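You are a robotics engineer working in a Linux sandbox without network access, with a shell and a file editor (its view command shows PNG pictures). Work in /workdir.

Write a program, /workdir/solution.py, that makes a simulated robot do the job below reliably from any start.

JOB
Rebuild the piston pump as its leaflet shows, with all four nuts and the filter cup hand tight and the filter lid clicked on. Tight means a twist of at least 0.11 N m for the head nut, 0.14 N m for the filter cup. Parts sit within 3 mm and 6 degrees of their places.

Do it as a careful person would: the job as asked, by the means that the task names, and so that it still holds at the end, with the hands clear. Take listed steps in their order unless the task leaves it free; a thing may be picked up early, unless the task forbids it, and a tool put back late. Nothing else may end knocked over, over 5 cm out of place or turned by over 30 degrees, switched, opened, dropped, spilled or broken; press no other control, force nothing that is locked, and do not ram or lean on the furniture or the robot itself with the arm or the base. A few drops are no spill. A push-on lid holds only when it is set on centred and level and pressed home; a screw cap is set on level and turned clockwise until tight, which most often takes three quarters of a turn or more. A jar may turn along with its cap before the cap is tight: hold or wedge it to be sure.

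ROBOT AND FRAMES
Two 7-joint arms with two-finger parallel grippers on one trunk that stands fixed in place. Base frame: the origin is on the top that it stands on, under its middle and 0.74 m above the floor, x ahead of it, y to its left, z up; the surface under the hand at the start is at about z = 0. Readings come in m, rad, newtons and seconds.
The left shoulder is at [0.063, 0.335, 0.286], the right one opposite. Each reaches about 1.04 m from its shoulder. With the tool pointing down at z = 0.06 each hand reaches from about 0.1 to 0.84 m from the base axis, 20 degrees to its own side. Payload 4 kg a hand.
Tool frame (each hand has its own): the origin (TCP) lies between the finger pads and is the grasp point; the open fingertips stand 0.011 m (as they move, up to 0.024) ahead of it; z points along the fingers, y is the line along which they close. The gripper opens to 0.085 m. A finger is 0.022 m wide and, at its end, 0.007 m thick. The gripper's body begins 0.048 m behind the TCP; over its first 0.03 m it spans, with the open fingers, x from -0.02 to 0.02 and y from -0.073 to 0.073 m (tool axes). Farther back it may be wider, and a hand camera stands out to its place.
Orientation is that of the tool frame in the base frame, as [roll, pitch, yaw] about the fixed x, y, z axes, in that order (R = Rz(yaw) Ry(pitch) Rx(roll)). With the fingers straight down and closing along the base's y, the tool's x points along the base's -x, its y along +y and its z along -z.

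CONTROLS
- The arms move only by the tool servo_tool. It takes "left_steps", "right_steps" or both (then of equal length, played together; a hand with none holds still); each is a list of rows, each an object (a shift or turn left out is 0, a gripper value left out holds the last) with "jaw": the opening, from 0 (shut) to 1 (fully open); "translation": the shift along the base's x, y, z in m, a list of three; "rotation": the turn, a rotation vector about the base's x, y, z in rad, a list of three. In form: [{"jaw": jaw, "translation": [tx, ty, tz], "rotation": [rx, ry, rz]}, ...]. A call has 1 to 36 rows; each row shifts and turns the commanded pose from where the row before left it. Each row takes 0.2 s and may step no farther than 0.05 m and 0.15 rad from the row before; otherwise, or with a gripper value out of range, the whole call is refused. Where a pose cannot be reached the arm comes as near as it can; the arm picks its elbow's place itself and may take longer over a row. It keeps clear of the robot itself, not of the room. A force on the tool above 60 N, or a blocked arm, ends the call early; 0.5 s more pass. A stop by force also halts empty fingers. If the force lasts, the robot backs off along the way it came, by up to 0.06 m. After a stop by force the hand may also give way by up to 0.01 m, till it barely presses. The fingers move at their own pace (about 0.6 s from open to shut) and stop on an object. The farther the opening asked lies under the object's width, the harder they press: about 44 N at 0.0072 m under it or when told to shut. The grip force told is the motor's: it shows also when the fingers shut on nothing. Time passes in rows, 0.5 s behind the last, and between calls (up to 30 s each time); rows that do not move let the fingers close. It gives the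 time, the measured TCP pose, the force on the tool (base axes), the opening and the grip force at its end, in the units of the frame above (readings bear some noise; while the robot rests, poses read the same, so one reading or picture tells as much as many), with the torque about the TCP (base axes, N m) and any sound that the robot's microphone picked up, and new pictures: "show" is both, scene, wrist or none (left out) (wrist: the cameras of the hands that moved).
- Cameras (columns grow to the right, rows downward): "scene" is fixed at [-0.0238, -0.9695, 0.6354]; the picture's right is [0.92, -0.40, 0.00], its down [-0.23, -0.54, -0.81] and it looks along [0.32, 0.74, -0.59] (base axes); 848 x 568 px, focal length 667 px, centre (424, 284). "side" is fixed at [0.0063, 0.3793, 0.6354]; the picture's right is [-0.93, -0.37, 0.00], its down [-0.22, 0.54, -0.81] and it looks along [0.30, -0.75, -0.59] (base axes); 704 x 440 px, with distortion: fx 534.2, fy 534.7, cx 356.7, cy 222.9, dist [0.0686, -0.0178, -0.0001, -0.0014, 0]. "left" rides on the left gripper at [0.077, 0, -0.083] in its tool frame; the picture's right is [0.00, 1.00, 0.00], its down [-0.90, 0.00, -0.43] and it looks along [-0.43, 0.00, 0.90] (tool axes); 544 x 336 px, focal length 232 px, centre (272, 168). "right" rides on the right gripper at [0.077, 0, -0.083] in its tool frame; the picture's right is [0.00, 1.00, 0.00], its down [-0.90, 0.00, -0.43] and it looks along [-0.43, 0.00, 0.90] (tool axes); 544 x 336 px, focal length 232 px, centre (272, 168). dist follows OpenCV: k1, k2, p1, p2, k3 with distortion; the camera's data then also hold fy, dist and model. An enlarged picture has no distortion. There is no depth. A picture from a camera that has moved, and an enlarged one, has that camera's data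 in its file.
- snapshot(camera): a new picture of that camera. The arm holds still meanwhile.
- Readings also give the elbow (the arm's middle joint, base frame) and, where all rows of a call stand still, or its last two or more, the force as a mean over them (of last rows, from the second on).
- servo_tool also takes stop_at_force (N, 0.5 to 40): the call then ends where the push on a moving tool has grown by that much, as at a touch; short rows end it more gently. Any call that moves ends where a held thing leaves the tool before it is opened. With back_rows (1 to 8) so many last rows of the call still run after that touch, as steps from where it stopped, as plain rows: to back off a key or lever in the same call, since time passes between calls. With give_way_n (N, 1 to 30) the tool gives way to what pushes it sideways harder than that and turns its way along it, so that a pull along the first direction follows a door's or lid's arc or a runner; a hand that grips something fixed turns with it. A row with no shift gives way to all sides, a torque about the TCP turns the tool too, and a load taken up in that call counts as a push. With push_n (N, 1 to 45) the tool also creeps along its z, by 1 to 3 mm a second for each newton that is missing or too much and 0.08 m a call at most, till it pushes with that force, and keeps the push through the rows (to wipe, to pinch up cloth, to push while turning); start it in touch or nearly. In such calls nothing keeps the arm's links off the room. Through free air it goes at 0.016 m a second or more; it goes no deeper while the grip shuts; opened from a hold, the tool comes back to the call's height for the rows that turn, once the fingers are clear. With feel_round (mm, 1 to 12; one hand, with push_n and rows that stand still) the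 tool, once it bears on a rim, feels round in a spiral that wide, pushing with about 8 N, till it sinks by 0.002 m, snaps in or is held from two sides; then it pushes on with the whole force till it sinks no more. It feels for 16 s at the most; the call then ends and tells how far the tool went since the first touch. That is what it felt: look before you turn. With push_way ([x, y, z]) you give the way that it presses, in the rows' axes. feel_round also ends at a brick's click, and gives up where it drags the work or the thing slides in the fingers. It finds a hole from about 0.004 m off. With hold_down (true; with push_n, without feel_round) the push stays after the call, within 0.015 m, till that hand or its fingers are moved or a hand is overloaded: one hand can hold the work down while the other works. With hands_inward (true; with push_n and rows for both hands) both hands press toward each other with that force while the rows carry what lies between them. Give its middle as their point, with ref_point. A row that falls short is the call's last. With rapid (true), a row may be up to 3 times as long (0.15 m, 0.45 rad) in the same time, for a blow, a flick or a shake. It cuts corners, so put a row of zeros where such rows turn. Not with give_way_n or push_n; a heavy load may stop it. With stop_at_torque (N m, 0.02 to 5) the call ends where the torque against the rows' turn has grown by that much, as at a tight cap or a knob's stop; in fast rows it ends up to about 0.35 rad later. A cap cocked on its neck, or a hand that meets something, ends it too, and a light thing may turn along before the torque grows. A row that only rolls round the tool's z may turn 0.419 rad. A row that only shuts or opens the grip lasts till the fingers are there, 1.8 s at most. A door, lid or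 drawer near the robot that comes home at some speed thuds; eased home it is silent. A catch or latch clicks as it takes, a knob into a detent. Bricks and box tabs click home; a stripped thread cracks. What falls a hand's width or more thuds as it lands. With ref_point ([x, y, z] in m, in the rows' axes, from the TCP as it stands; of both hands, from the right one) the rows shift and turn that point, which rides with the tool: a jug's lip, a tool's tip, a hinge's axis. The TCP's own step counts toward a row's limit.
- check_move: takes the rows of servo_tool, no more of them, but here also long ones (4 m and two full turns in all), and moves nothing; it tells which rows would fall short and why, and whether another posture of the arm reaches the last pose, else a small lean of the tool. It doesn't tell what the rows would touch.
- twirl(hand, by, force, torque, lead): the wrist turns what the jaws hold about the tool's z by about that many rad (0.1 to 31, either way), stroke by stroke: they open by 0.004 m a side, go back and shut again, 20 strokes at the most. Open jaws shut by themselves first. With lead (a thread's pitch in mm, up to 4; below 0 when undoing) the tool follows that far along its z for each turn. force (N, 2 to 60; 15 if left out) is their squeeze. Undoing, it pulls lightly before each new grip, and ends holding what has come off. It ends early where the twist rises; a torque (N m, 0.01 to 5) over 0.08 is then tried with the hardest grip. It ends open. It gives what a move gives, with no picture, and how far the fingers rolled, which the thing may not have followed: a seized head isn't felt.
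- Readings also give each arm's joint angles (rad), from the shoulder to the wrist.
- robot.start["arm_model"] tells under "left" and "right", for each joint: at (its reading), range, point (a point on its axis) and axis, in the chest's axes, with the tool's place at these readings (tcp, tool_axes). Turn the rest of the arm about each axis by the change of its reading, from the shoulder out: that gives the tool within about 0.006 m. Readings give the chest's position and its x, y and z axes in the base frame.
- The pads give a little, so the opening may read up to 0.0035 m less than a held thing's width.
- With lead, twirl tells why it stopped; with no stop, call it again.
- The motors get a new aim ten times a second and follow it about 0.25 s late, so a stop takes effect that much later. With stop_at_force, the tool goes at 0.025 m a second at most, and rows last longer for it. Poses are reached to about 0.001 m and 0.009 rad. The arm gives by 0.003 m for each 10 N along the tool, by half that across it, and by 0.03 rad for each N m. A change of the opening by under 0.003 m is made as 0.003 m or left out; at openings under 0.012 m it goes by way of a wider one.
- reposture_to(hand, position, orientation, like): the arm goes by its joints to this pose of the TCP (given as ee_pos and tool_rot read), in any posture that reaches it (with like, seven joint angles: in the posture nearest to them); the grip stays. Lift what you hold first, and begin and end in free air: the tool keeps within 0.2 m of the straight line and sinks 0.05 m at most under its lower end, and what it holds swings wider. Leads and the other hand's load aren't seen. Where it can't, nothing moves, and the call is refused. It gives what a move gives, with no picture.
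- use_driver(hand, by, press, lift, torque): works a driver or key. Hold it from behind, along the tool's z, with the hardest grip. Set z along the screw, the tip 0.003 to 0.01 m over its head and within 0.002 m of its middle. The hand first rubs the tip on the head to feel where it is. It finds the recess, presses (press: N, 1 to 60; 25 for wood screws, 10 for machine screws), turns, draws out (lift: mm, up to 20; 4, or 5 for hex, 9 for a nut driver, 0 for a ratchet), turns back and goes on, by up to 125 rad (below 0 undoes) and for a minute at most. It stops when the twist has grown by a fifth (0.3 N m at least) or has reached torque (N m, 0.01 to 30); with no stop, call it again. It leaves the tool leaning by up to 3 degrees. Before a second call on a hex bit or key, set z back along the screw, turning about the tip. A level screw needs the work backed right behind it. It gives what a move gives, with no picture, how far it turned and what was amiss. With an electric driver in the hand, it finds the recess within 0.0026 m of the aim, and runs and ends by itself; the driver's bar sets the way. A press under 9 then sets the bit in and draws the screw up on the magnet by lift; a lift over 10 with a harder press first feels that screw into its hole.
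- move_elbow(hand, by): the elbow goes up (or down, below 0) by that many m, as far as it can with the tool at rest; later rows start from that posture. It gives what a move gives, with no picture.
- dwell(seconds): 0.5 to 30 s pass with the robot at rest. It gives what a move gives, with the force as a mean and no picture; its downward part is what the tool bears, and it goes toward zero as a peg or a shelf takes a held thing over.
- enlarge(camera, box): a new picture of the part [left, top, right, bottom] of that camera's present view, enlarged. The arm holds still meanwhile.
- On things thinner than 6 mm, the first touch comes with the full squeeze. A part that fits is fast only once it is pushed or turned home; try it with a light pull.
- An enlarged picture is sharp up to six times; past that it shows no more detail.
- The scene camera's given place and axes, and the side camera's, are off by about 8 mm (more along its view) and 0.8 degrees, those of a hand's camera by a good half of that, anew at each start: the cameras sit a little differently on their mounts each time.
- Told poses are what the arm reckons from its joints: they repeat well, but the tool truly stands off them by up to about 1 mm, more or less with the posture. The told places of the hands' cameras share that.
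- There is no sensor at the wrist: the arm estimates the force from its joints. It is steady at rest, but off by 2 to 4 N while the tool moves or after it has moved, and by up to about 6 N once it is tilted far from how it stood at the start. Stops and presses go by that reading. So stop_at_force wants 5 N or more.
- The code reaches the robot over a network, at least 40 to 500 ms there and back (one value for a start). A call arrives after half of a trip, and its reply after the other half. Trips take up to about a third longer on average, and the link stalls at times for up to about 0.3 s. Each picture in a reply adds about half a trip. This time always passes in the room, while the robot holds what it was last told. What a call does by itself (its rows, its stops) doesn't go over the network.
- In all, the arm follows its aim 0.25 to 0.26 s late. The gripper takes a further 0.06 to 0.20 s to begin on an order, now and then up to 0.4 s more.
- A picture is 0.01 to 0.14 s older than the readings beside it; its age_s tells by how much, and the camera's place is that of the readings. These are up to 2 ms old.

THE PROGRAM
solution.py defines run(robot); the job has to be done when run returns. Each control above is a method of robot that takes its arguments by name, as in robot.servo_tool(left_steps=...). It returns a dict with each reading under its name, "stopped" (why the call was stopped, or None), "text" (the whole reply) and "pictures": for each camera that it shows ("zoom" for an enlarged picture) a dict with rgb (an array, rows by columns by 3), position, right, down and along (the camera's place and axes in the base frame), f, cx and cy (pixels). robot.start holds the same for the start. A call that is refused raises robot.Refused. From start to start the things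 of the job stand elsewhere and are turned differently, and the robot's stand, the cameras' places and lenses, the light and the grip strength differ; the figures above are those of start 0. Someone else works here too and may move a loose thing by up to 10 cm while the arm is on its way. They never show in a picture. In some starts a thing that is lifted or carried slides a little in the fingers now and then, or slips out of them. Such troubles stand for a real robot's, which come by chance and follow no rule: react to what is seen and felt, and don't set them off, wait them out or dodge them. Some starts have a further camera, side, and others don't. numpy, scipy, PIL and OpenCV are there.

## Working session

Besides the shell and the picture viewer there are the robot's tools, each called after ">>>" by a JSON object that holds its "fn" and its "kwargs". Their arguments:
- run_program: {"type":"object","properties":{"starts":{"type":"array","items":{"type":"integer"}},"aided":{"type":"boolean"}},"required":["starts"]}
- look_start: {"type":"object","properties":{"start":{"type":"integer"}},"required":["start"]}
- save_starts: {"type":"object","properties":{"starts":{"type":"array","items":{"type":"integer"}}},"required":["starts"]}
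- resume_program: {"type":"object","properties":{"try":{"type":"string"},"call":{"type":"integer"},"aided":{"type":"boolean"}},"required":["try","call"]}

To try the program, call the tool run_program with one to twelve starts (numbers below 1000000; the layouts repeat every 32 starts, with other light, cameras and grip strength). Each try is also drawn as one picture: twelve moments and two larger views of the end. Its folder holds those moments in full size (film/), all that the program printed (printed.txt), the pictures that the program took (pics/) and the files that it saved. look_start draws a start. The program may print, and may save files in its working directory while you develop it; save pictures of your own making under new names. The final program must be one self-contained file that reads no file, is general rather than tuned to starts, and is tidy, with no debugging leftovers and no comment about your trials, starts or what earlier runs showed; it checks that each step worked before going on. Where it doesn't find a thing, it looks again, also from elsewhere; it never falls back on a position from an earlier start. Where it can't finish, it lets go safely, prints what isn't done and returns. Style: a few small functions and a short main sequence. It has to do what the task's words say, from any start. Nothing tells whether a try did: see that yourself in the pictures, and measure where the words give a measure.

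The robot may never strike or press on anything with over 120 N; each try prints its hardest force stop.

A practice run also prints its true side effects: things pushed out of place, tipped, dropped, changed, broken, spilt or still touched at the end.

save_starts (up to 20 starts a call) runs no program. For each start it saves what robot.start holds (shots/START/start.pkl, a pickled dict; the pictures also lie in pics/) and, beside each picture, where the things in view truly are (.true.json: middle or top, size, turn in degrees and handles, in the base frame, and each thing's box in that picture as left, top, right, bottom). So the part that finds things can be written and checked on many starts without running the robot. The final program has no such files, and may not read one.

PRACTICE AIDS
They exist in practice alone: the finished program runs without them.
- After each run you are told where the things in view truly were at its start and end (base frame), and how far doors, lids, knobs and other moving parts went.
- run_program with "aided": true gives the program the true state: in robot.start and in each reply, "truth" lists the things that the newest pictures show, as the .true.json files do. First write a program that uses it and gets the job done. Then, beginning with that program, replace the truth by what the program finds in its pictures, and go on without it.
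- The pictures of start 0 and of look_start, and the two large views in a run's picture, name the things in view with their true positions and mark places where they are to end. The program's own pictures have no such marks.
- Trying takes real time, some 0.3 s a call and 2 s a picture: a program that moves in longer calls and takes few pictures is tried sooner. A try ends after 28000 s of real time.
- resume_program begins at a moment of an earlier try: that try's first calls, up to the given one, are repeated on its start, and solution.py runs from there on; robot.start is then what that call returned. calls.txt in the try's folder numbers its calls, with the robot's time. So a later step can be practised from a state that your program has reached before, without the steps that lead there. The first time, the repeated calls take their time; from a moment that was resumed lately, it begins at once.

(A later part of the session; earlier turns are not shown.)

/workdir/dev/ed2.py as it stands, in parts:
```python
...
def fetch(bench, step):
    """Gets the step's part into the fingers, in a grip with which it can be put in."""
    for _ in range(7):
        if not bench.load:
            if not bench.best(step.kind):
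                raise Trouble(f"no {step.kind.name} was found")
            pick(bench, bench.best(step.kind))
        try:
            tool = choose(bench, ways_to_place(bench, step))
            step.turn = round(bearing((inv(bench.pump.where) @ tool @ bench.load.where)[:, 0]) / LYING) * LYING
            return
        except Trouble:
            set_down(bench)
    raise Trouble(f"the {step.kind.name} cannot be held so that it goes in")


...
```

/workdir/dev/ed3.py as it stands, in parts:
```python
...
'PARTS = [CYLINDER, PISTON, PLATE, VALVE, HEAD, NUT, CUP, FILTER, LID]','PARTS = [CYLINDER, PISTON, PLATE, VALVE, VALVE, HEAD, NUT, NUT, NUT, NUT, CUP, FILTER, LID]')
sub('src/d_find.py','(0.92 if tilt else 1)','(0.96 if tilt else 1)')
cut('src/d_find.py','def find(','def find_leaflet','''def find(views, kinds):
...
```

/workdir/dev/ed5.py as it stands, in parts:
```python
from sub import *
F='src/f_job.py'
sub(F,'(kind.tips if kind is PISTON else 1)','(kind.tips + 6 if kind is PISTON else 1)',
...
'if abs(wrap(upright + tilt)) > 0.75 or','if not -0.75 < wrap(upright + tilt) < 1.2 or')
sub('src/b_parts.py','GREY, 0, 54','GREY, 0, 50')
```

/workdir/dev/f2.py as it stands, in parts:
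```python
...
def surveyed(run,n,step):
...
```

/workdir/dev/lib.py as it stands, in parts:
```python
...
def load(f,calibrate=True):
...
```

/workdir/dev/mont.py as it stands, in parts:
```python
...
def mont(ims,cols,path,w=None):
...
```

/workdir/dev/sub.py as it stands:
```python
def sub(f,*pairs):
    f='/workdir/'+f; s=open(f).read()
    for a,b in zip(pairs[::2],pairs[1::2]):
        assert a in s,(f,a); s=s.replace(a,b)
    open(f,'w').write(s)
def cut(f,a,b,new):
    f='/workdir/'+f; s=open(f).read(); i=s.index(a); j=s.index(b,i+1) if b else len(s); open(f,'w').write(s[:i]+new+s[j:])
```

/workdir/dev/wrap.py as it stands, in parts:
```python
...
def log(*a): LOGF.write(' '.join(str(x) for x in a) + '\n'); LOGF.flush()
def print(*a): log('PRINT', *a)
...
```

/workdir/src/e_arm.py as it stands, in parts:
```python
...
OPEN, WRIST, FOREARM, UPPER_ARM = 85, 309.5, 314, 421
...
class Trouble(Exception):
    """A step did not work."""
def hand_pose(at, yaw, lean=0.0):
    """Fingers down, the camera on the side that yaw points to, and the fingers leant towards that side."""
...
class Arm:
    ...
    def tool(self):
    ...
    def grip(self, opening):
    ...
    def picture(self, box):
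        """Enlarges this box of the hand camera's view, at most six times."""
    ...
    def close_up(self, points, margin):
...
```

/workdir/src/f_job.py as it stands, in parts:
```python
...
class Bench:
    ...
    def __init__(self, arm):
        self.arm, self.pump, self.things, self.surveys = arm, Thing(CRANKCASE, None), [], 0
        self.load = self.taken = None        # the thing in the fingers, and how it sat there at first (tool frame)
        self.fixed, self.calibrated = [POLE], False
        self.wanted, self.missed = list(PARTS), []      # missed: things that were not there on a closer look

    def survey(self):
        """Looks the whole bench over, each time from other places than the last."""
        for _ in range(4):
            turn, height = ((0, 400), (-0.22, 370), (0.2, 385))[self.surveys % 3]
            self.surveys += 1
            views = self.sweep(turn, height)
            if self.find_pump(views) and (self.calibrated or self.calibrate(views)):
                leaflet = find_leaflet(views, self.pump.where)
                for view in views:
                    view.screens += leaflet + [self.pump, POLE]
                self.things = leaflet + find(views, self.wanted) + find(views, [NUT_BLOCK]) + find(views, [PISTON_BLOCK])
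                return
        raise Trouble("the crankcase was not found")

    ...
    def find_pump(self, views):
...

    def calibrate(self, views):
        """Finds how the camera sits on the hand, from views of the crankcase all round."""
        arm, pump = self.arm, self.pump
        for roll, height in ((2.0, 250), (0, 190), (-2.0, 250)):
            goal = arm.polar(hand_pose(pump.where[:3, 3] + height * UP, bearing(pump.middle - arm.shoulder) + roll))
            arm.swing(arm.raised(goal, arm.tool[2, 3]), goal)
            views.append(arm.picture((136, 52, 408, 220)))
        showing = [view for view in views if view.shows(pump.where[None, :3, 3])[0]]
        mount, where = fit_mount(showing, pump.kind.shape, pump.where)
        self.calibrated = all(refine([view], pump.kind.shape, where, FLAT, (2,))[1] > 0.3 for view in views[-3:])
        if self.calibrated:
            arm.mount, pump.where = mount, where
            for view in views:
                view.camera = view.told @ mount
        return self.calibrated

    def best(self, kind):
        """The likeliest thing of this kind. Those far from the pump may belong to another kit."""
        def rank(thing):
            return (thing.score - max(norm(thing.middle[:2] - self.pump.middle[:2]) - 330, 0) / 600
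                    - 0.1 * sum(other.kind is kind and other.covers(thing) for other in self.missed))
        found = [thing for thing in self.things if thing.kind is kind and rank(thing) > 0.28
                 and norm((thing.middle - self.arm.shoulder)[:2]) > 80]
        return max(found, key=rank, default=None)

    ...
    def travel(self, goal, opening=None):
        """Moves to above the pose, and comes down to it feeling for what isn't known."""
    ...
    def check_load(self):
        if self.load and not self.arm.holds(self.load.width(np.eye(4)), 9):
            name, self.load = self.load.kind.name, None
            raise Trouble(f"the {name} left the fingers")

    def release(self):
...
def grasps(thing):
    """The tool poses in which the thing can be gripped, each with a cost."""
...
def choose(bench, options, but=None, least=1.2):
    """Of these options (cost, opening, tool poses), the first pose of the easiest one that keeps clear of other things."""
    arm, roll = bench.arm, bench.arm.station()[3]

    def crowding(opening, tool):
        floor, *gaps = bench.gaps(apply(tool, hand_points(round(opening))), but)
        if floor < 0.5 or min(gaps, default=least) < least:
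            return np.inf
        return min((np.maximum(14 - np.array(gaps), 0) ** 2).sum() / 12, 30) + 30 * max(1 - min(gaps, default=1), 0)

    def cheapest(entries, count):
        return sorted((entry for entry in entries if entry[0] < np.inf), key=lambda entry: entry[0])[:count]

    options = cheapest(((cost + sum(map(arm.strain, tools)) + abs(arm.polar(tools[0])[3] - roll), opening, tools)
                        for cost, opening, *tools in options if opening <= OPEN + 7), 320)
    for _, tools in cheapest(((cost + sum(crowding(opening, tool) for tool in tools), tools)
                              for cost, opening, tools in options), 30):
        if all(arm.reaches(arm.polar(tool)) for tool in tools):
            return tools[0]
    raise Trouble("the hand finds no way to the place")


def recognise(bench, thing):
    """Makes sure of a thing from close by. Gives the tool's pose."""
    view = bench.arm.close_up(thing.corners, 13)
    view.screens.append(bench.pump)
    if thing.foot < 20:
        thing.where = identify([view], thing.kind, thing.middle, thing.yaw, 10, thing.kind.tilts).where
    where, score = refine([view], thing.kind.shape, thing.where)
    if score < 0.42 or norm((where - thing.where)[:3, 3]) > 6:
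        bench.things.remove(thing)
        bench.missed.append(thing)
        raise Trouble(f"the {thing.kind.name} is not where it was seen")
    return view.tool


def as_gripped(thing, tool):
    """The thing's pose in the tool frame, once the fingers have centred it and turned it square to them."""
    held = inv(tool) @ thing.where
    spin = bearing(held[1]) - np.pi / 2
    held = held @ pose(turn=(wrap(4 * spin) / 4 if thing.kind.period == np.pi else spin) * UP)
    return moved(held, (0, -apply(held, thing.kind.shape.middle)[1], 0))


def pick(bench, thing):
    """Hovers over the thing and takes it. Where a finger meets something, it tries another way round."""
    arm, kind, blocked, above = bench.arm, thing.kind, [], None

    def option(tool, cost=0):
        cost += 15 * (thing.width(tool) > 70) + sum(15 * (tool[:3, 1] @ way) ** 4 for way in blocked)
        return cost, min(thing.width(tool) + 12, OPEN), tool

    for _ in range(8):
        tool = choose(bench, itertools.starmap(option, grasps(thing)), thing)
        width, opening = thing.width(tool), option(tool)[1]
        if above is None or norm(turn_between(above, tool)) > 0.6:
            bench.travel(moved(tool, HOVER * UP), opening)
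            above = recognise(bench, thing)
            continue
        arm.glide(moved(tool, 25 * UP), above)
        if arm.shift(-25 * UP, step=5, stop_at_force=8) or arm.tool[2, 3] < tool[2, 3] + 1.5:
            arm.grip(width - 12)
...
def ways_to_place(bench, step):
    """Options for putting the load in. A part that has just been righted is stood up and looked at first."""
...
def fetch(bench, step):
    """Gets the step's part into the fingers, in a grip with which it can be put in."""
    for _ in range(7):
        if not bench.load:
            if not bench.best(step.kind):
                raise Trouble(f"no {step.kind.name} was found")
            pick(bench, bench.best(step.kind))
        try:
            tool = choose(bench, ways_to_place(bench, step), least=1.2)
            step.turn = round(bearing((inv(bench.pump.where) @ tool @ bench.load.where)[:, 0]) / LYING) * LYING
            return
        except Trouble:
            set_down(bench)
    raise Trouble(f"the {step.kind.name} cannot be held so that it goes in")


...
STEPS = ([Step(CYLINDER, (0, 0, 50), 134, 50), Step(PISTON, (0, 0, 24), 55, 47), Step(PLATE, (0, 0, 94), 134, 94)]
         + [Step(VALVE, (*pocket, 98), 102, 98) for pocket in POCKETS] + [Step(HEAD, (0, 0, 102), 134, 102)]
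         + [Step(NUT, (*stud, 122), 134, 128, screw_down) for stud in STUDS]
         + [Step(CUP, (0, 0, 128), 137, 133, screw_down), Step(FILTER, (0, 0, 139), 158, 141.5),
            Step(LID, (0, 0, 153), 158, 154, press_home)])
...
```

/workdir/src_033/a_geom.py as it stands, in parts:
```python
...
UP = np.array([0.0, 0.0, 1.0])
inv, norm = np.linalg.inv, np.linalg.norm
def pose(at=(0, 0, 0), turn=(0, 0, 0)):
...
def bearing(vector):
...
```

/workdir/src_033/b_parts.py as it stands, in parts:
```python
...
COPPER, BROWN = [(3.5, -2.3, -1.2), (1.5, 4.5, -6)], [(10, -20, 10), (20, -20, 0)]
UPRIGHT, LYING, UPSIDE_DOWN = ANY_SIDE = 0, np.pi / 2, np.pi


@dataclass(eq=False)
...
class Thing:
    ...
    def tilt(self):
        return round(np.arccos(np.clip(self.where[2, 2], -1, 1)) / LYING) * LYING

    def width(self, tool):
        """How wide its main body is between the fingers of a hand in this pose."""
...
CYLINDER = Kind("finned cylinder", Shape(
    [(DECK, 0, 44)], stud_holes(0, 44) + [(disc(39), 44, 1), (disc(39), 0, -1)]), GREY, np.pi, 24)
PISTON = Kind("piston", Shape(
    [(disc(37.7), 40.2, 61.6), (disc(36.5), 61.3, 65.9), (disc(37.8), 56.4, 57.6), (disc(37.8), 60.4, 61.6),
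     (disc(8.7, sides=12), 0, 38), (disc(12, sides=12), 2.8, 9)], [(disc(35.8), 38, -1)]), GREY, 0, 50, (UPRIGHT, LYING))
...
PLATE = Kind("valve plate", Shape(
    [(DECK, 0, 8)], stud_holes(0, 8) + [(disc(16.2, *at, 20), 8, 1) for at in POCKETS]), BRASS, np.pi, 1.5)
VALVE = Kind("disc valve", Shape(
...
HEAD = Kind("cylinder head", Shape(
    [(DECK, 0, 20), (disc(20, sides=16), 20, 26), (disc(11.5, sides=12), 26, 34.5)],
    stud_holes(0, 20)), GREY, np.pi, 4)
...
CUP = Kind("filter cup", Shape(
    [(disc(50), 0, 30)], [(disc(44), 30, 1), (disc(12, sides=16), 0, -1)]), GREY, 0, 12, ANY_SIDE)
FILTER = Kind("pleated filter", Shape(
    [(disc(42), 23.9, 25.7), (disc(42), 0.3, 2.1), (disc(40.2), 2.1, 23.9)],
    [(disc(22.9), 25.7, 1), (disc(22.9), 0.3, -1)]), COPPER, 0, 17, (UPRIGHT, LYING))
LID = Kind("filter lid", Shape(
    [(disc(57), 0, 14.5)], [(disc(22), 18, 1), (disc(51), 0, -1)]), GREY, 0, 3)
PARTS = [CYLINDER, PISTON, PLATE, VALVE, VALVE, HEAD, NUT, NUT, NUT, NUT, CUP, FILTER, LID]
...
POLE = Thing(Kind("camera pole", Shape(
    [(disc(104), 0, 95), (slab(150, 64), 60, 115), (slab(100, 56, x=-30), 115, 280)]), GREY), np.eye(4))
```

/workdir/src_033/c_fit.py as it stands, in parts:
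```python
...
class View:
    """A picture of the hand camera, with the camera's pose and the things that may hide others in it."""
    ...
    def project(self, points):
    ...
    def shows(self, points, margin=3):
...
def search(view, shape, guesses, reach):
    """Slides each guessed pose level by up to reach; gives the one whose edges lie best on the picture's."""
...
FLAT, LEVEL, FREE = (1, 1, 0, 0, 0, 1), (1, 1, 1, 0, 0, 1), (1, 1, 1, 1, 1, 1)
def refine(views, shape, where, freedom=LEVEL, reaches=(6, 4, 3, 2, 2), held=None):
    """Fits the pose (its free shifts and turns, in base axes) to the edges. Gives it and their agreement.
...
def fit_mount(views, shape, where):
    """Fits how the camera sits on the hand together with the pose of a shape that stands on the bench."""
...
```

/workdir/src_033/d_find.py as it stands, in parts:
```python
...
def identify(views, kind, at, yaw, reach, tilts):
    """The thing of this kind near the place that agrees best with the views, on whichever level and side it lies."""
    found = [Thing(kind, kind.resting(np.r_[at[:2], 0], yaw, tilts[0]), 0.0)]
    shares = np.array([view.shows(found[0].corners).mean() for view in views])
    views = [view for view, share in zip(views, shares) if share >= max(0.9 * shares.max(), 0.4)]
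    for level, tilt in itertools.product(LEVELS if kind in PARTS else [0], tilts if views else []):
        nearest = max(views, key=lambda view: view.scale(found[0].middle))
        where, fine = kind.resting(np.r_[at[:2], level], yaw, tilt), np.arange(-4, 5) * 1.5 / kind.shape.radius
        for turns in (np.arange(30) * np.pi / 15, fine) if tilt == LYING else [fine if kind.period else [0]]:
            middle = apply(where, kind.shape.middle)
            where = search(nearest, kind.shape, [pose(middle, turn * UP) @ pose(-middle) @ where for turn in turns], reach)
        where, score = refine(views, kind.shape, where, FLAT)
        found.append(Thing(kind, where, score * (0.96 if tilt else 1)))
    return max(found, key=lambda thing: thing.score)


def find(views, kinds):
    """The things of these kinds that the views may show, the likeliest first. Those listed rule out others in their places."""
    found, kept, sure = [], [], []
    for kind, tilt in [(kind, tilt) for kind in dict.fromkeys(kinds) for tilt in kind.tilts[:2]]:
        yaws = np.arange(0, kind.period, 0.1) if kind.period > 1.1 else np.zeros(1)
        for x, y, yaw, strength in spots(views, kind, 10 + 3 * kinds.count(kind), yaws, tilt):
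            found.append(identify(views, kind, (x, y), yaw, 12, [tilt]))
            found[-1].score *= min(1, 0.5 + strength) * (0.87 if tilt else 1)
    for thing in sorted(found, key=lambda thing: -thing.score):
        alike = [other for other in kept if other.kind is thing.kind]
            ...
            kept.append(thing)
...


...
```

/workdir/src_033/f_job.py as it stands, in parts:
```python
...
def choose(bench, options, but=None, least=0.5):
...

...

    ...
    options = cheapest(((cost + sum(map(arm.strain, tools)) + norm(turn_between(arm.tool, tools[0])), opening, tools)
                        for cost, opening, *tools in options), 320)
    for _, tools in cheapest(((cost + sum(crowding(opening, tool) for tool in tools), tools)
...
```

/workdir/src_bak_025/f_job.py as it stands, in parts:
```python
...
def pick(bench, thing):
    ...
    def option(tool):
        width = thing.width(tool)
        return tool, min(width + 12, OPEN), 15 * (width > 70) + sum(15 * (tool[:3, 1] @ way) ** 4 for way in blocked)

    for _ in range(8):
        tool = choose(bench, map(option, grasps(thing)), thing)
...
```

```bash
cd /workdir/dev && python - <<'E'
from sub import *
sub('src/b_parts.py','round(np.arccos(np.clip(self.where[2, 2], -1, 1)) / LYING) * LYING','np.arccos(np.clip(self.where[2, 2], -1, 1))',
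'BRASS, np.pi, 1.5)','BRASS, np.pi, 1.5, FLAT_SIDES)','GREY, 0, 3)','GREY, 0, 3, FLAT_SIDES)',
'UPRIGHT, LYING, UPSIDE_DOWN = ANY_SIDE = 0, np.pi / 2, np.pi\n','UPRIGHT, LYING, UPSIDE_DOWN = ANY_SIDE = 0, np.pi / 2, np.pi\nFLAT_SIDES = UPRIGHT, UPSIDE_DOWN\n')
sub('src/d_find.py','for tilt in kind.tilts[:2]]','for tilt in kind.tilts if tilt != UPSIDE_DOWN]','score * (0.96 if tilt else 1)','score * (1 - 0.028 * tilt)')
sub('src/f_job.py',' in options if opening <= OPEN + 7), 320)',' in options), 320)',
'choose(bench, ways_to_place(bench, step), least=1.2)','choose(bench, ways_to_place(bench, step))',
'''        cost += 15 * (thing.width(tool) > 70) + sum(15 * (tool[:3, 1] @ way) ** 4 for way in blocked)
        return cost, min(thing.width(tool) + 12, OPEN), tool
''','''        width = thing.width(tool)
        cost += 15 * (width > 70) + sum(15 * (tool[:3, 1] @ way) ** 4 for way in blocked)
        return cost if width < OPEN - 3 else np.inf, min(width + 12, OPEN), tool
''','itertools.starmap(option, grasps(thing)), thing)','itertools.starmap(option, grasps(thing)), thing, least=-3)',
'''                 and norm((thing.middle - self.arm.shoulder)[:2]) > 80]''','''                 and norm((thing.middle - self.arm.shoulder)[:2]) > 80]''')
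cut('src/f_job.py','def recognise','def as_gripped','''def recognise(bench, thing):
    """Makes sure of a thing from close by. Gives the tool's pose."""
    view, kind = bench.arm.close_up(thing.corners, 13), thing.kind
    view.screens.append(bench.pump)
    if thing.foot < 20 and min(abs(thing.tilt - tilt) for tilt in kind.tilts) < 0.12:
        thing.where = identify([view], kind, thing.middle, thing.yaw, 10, kind.tilts).where
    elif thing.tilt > 0.12:
        thing.where = refine([view], kind.shape, search(view, kind.shape, [thing.where], 8), FREE)[0]
    where, score = refine([view], kind.shape, thing.where)
    if score < 0.42 or norm((where - thing.where)[:3, 3]) > 6:
        bench.things.remove(thing)
        bench.missed.append(thing)
        raise Trouble(f"the {kind.name} is not where it was seen")
    return view.tool


''')
E
grep -h "fit hover" ../runs/03[23]_*/log.txt | grep "valve \|cup\|nut\|filter" | sed -E 's/.*hover ([a-z ]*)\[.*score/\1/' | grep -v "\[\]" | awk '{print}' | sort | shuf -n 30 --random-source=/bin/ls | sort | tr -d "'" | tr '\n' ';'
cat > /tmp/a.py <<'E'
from f2 import *
b,V=surveyed('033_start78',2,2)
ims=[]
P=np.array([337,-20,50.])
for v in V:
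    if v.shows(P[None],20)[0] or True:
        p=v.project(P).astype(int)
        if 30<p[0]<514 and 30<p[1]<306: ims.append(cv2.resize(cv2.getRectSubPix(v.rgb.astype(np.uint8),(160,160),tuple(map(float,p))),None,fx=2,fy=2,interpolation=cv2.INTER_CUBIC))
mont(ims,4,'/tmp/m.jpg')
print(b.pump.where[:3,3],[(t.middle,t.score) for t in b.things if t.kind is PLATE])
E
cp /tmp/a.py a.py; python a.py
```

```text
disc valve  0.61 SIDE 0 [0.61, 0.28, 0.47];disc valve  0.61 SIDE 0 [0.61, 0.32, 0.50];disc valve  0.61 SIDE 1 [0.55, 0.61, 0.55];disc valve  0.62 SIDE 0 [0.62, 0.31, 0.50];disc valve  0.65 SIDE 0 [0.65, 0.29, 0.50];disc valve  0.68 SIDE 0 [0.68, 0.30, 0.57];disc valve  0.68 SIDE 0 [0.68, 0.33, 0.53];disc valve  0.68 SIDE 0 [0.68, 0.34, 0.55];disc valve  0.68 SIDE 0 [0.68, 0.39, 0.45];disc valve  0.69 SIDE 0 [0.69, 0.31, 0.55];disc valve  0.69 SIDE 0 [0.69, 0.32, 0.59];disc valve  0.70 SIDE 0 [0.70, 0.32, 0.53];disc valve  0.70 SIDE 0 [0.70, 0.33, 0.53];disc valve  0.70 SIDE 0 [0.70, 0.34, 0.57];disc valve  0.71 SIDE 0 [0.71, 0.30, 0.58];disc valve  0.72 SIDE 0 [0.72, 0.30, 0.59];disc valve  0.72 SIDE 0 [0.72, 0.30, 0.59];disc valve  0.72 SIDE 0 [0.72, 0.31, 0.59];disc valve  0.76 SIDE 0 [0.76, 0.36, 0.64];disc valve  0.77 SIDE 0 [0.77, 0.36, 0.62];filter cup  0.66 SIDE 0 [0.66, 0.15, 0.58];head nut  0.65 SIDE 0 [0.65, 0.28, 0.39];head nut  0.65 SIDE 0 [0.65, 0.31, 0.42];head nut  0.66 SIDE 0 [0.66, 0.18, 0.56];head nut  0.67 SIDE 0 [0.67, 0.22, 0.35];head nut  0.67 SIDE 0 [0.67, 0.22, 0.39];head nut  0.76 SIDE 0 [0.76, 0.33, 0.40];pleated filter  0.60 SIDE 0 [0.60, 0.16];pleated filter  0.63 SIDE 0 [0.63, 0.18];pleated filter  0.67 SIDE 0 [0.67, 0.23];Traceback (most recent call last):
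  File "/workdir/dev/a.py", line 9, in <module>
    mont(ims,4,'/tmp/m.jpg')
    ~~~~^^^^^^^^^^^^^^^^^^^^
  File "/workdir/dev/mont.py", line 4, in mont
    H=max(i.shape[0] for i in ims);W=max(i.shape[1] for i in ims)
ValueError: max() iterable argument is empty
```

View /tmp/m.jpg

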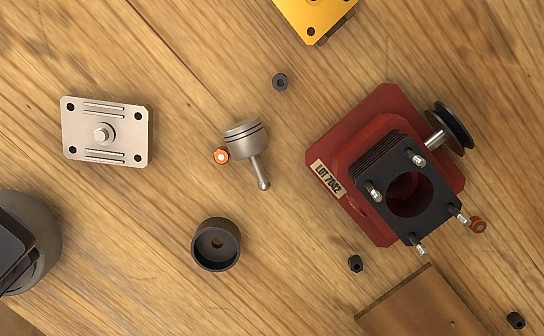

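```bash
cd /workdir/dev && cat > a.py <<'E'
from h import *
D=pickle.load(open('/workdir/runs/033_start78/survey2.pkl','rb'))
V=[View(s,D['mount']) for s in D['shots']]
P=np.array([337,-20,50.]);ims=[]
for v in V:
    p=v.project(P); print(p,v.rgb.shape,v.focal,end='|')
    if (p>20).all() and (p<np.array(v.rgb.shape[1::-1])-20).all(): ims.append(cv2.resize(cv2.getRectSubPix(v.rgb.astype(np.uint8),(160,160),tuple(map(float,p))),None,fx=2,fy=2,interpolation=cv2.INTER_CUBIC))
mont(ims or [v.rgb.astype(np.uint8) for v in V],4,'/tmp/m.jpg',1280)
E
python a.py; grep "mount" ../runs/033_start78/log.txt | head -3
```

```text
[601.08  68.81] (336, 544, 3) 465.0|[274.54 -13.23] (336, 544, 3) 465.0|[373.81 340.22] (336, 544, 3) 465.0|[157.36 410.15] (336, 544, 3) 465.0|[-15.78 432.73] (336, 544, 3) 465.0|[-34.87 110.22] (336, 544, 3) 465.0|[-119.37  339.  ] (336, 544, 3) 465.0|[-119.32  588.99] (336, 544, 3) 465.0|[-118.38  804.43] (336, 544, 3) 465.0|[-28.48 514.38] (336, 544, 3) 465.0|[126.8  603.61] (336, 544, 3) 465.0| mount [-2.28  0.31  7.54] [-0.09 -4.27 -1.81] pump [280.23 -53.94   0.  ] yaw 90.0 tilt [0. 0.]
 mount [-2.28  0.31  7.54] [-0.09 -4.27 -1.81] pump [280.57 -54.11  -0.  ] yaw 89.8 tilt [0. 0.]
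 mount [-2.28  0.31  7.54] [-0.09 -4.27 -1.81] pump [280.35 -54.1   -0.  ] yaw 90.1 tilt [0. 0.]
```

View /tmp/m.jpg

```text
read_image /tmp/m.jpg failed: ret.returncode=1, ret.stderr=b'convert: the picture is 5120x2370 pixels; each side may be at most 4096\n'
```

```bash
cd /workdir/dev && cat mont.py; python - <<'E'
import cv2
a=cv2.imread('/tmp/m.jpg'); cv2.imwrite('/tmp/m.jpg',cv2.resize(a,(1600,740),interpolation=cv2.INTER_AREA))
E
```

```text
import sys,pickle,numpy as np,cv2
def mont(ims,cols,path,w=None):
    if w: ims=[cv2.resize(i,(w,int(i.shape[0]*w/i.shape[1])),interpolation=cv2.INTER_AREA if w<i.shape[1] else cv2.INTER_CUBIC) for i in ims]
    H=max(i.shape[0] for i in ims);W=max(i.shape[1] for i in ims)
    M=np.zeros((H*((len(ims)+cols-1)//cols),W*cols,3),np.uint8)
    for k,i in enumerate(ims):
        if i.ndim==2: i=np.dstack([i]*3)
        M[k//cols*H:k//cols*H+i.shape[0],k%cols*W:k%cols*W+i.shape[1]]=i
    cv2.imwrite(path,M[...,::-1])
if __name__=='__main__':
    S=pickle.load(open(sys.argv[1],'rb'))
    for s in S: print(s['name'],s['rgb'].shape,s['f'])
    mont([s['rgb'] for s in S],int(sys.argv[2]) if len(sys.argv)>2 else 3,'/workdir/pics/m.png')
```

View /tmp/m.jpg

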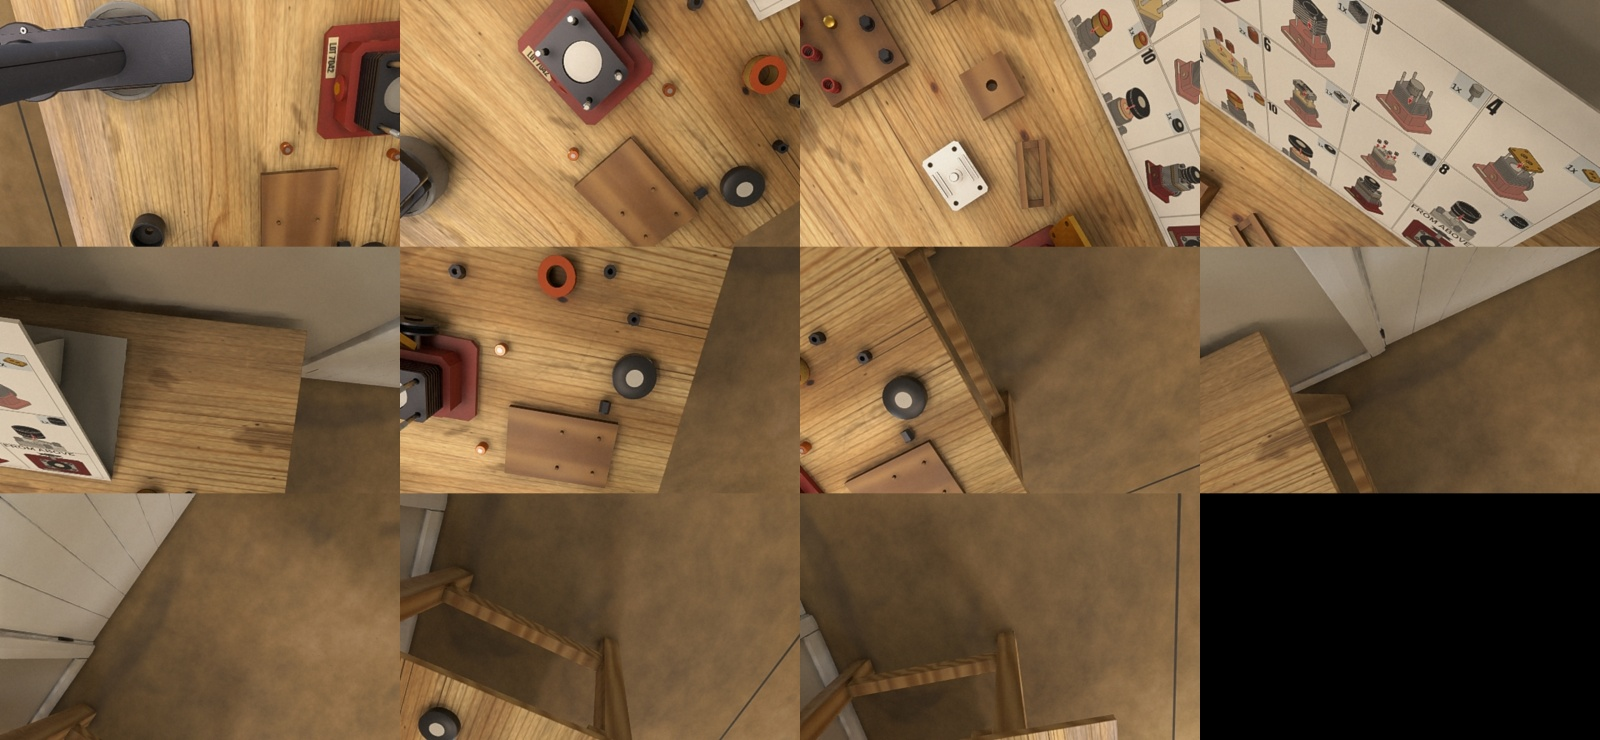

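```bash
cd /workdir/dev && python - <<'E'
from sub import *
cut('src/f_job.py','    def calibrate(self, views):','    def best(self','''    def look_round(self, spot):
        """Views of this spot from three sides, or from as near to it as the hand can get."""
        views = []
        for side, height in ((2.0, 250), (0, 205), (-2.0, 250)):
            yaw = bearing(spot - self.arm.shoulder) + side
            options = [(np.hypot(x, y), OPEN, hand_pose((spot[0] + x, spot[1] + y, height), yaw))
                       for x in range(-150, 151, 50) for y in range(-150, 151, 50)]
            with contextlib.suppress(Trouble):
                self.travel(choose(self, options, least=15))
            views.append(self.arm.picture((136, 52, 408, 220)))
        return views

    def calibrate(self, views):
        """Finds how the camera sits on the hand, from views of the crankcase all round."""
        arm, pump = self.arm, self.pump
        showing = [view for view in views if view.shows(pump.where[None, :3, 3])[0]]
        mount, where = fit_mount(showing, pump.kind.shape, pump.where)
        self.calibrated = all(refine([view], pump.kind.shape, where, FLAT, (2,))[1] > 0.3 for view in views[-3:])
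        if self.calibrated:
            arm.mount, pump.where = mount, where
            for view in views:
                view.camera = view.told @ mount
        return self.calibrated

''')
sub('src/f_job.py','''            if self.find_pump(views) and (self.calibrated or self.calibrate(views)):
''','''            if not self.find_pump(views):
                continue
            views += self.look_round(self.pump.middle if self.fell_at is None else self.fell_at)
            if self.calibrated or self.calibrate(views):
''','''        self.fixed, self.calibrated = [POLE], False
''','''        self.fixed, self.calibrated, self.fell_at = [POLE], False, None
''','''            name, self.load = self.load.kind.name, None
''','''            name, self.load, self.fell_at = self.load.kind.name, None, self.arm.tool[:3, 3]
''')
E
cat > x_drop.py <<'E'

def persevere(bench, step):
    arm = bench.arm; rng = np.random.default_rng(int(abs(arm.lens['f']) * 1000) + int(bench.pump.where[1, 3]) % 97)
    for n, kind in enumerate([PLATE, CYLINDER, HEAD, LID, PLATE, CUP, FILTER, PISTON]):
        try:
            if n == 4: bench.fell_at = None; bench.survey()
            thing = bench.best(kind)
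            if not thing: log('none', kind.name); continue
            log('PICK', kind.name, 'tilt', thing.tilt)
            a = thing.middle; pick(bench, thing)
            away = (a - bench.pump.middle) * (1, 1, 0); at = bench.pump.where[:3, 3] + away / norm(away) * rng.uniform(70, max(min(norm(away), 170), 71)) + 175 * UP
            lean = rng.uniform(0.2, 1.1)
            bench.travel(choose(bench, [(rng.uniform(0, 20), 60, hand_pose(at, y, lean)) for y in np.arange(12) * np.pi / 6], least=10))
            bench.release(); arm.grip(OPEN); spot = arm.tool[:3, 3]; k = len(SHOTS)
            bench.look_round(spot)
            pickle.dump(dict(shots=SHOTS[k:], mount=arm.mount, kind=kind.name, spot=spot, pump=bench.pump.where, things=[(t.kind.name, t.where, t.score) for t in bench.things]), open('drop%d.pkl' % n, 'wb'))
        except Trouble as e:
            log('PRINT', e)
            if bench.load: bench.release()
del STEPS[1:]
E
cd .. && python build.py extra=dev/x_drop.py limit=1300
```

```text
1339 lines
```

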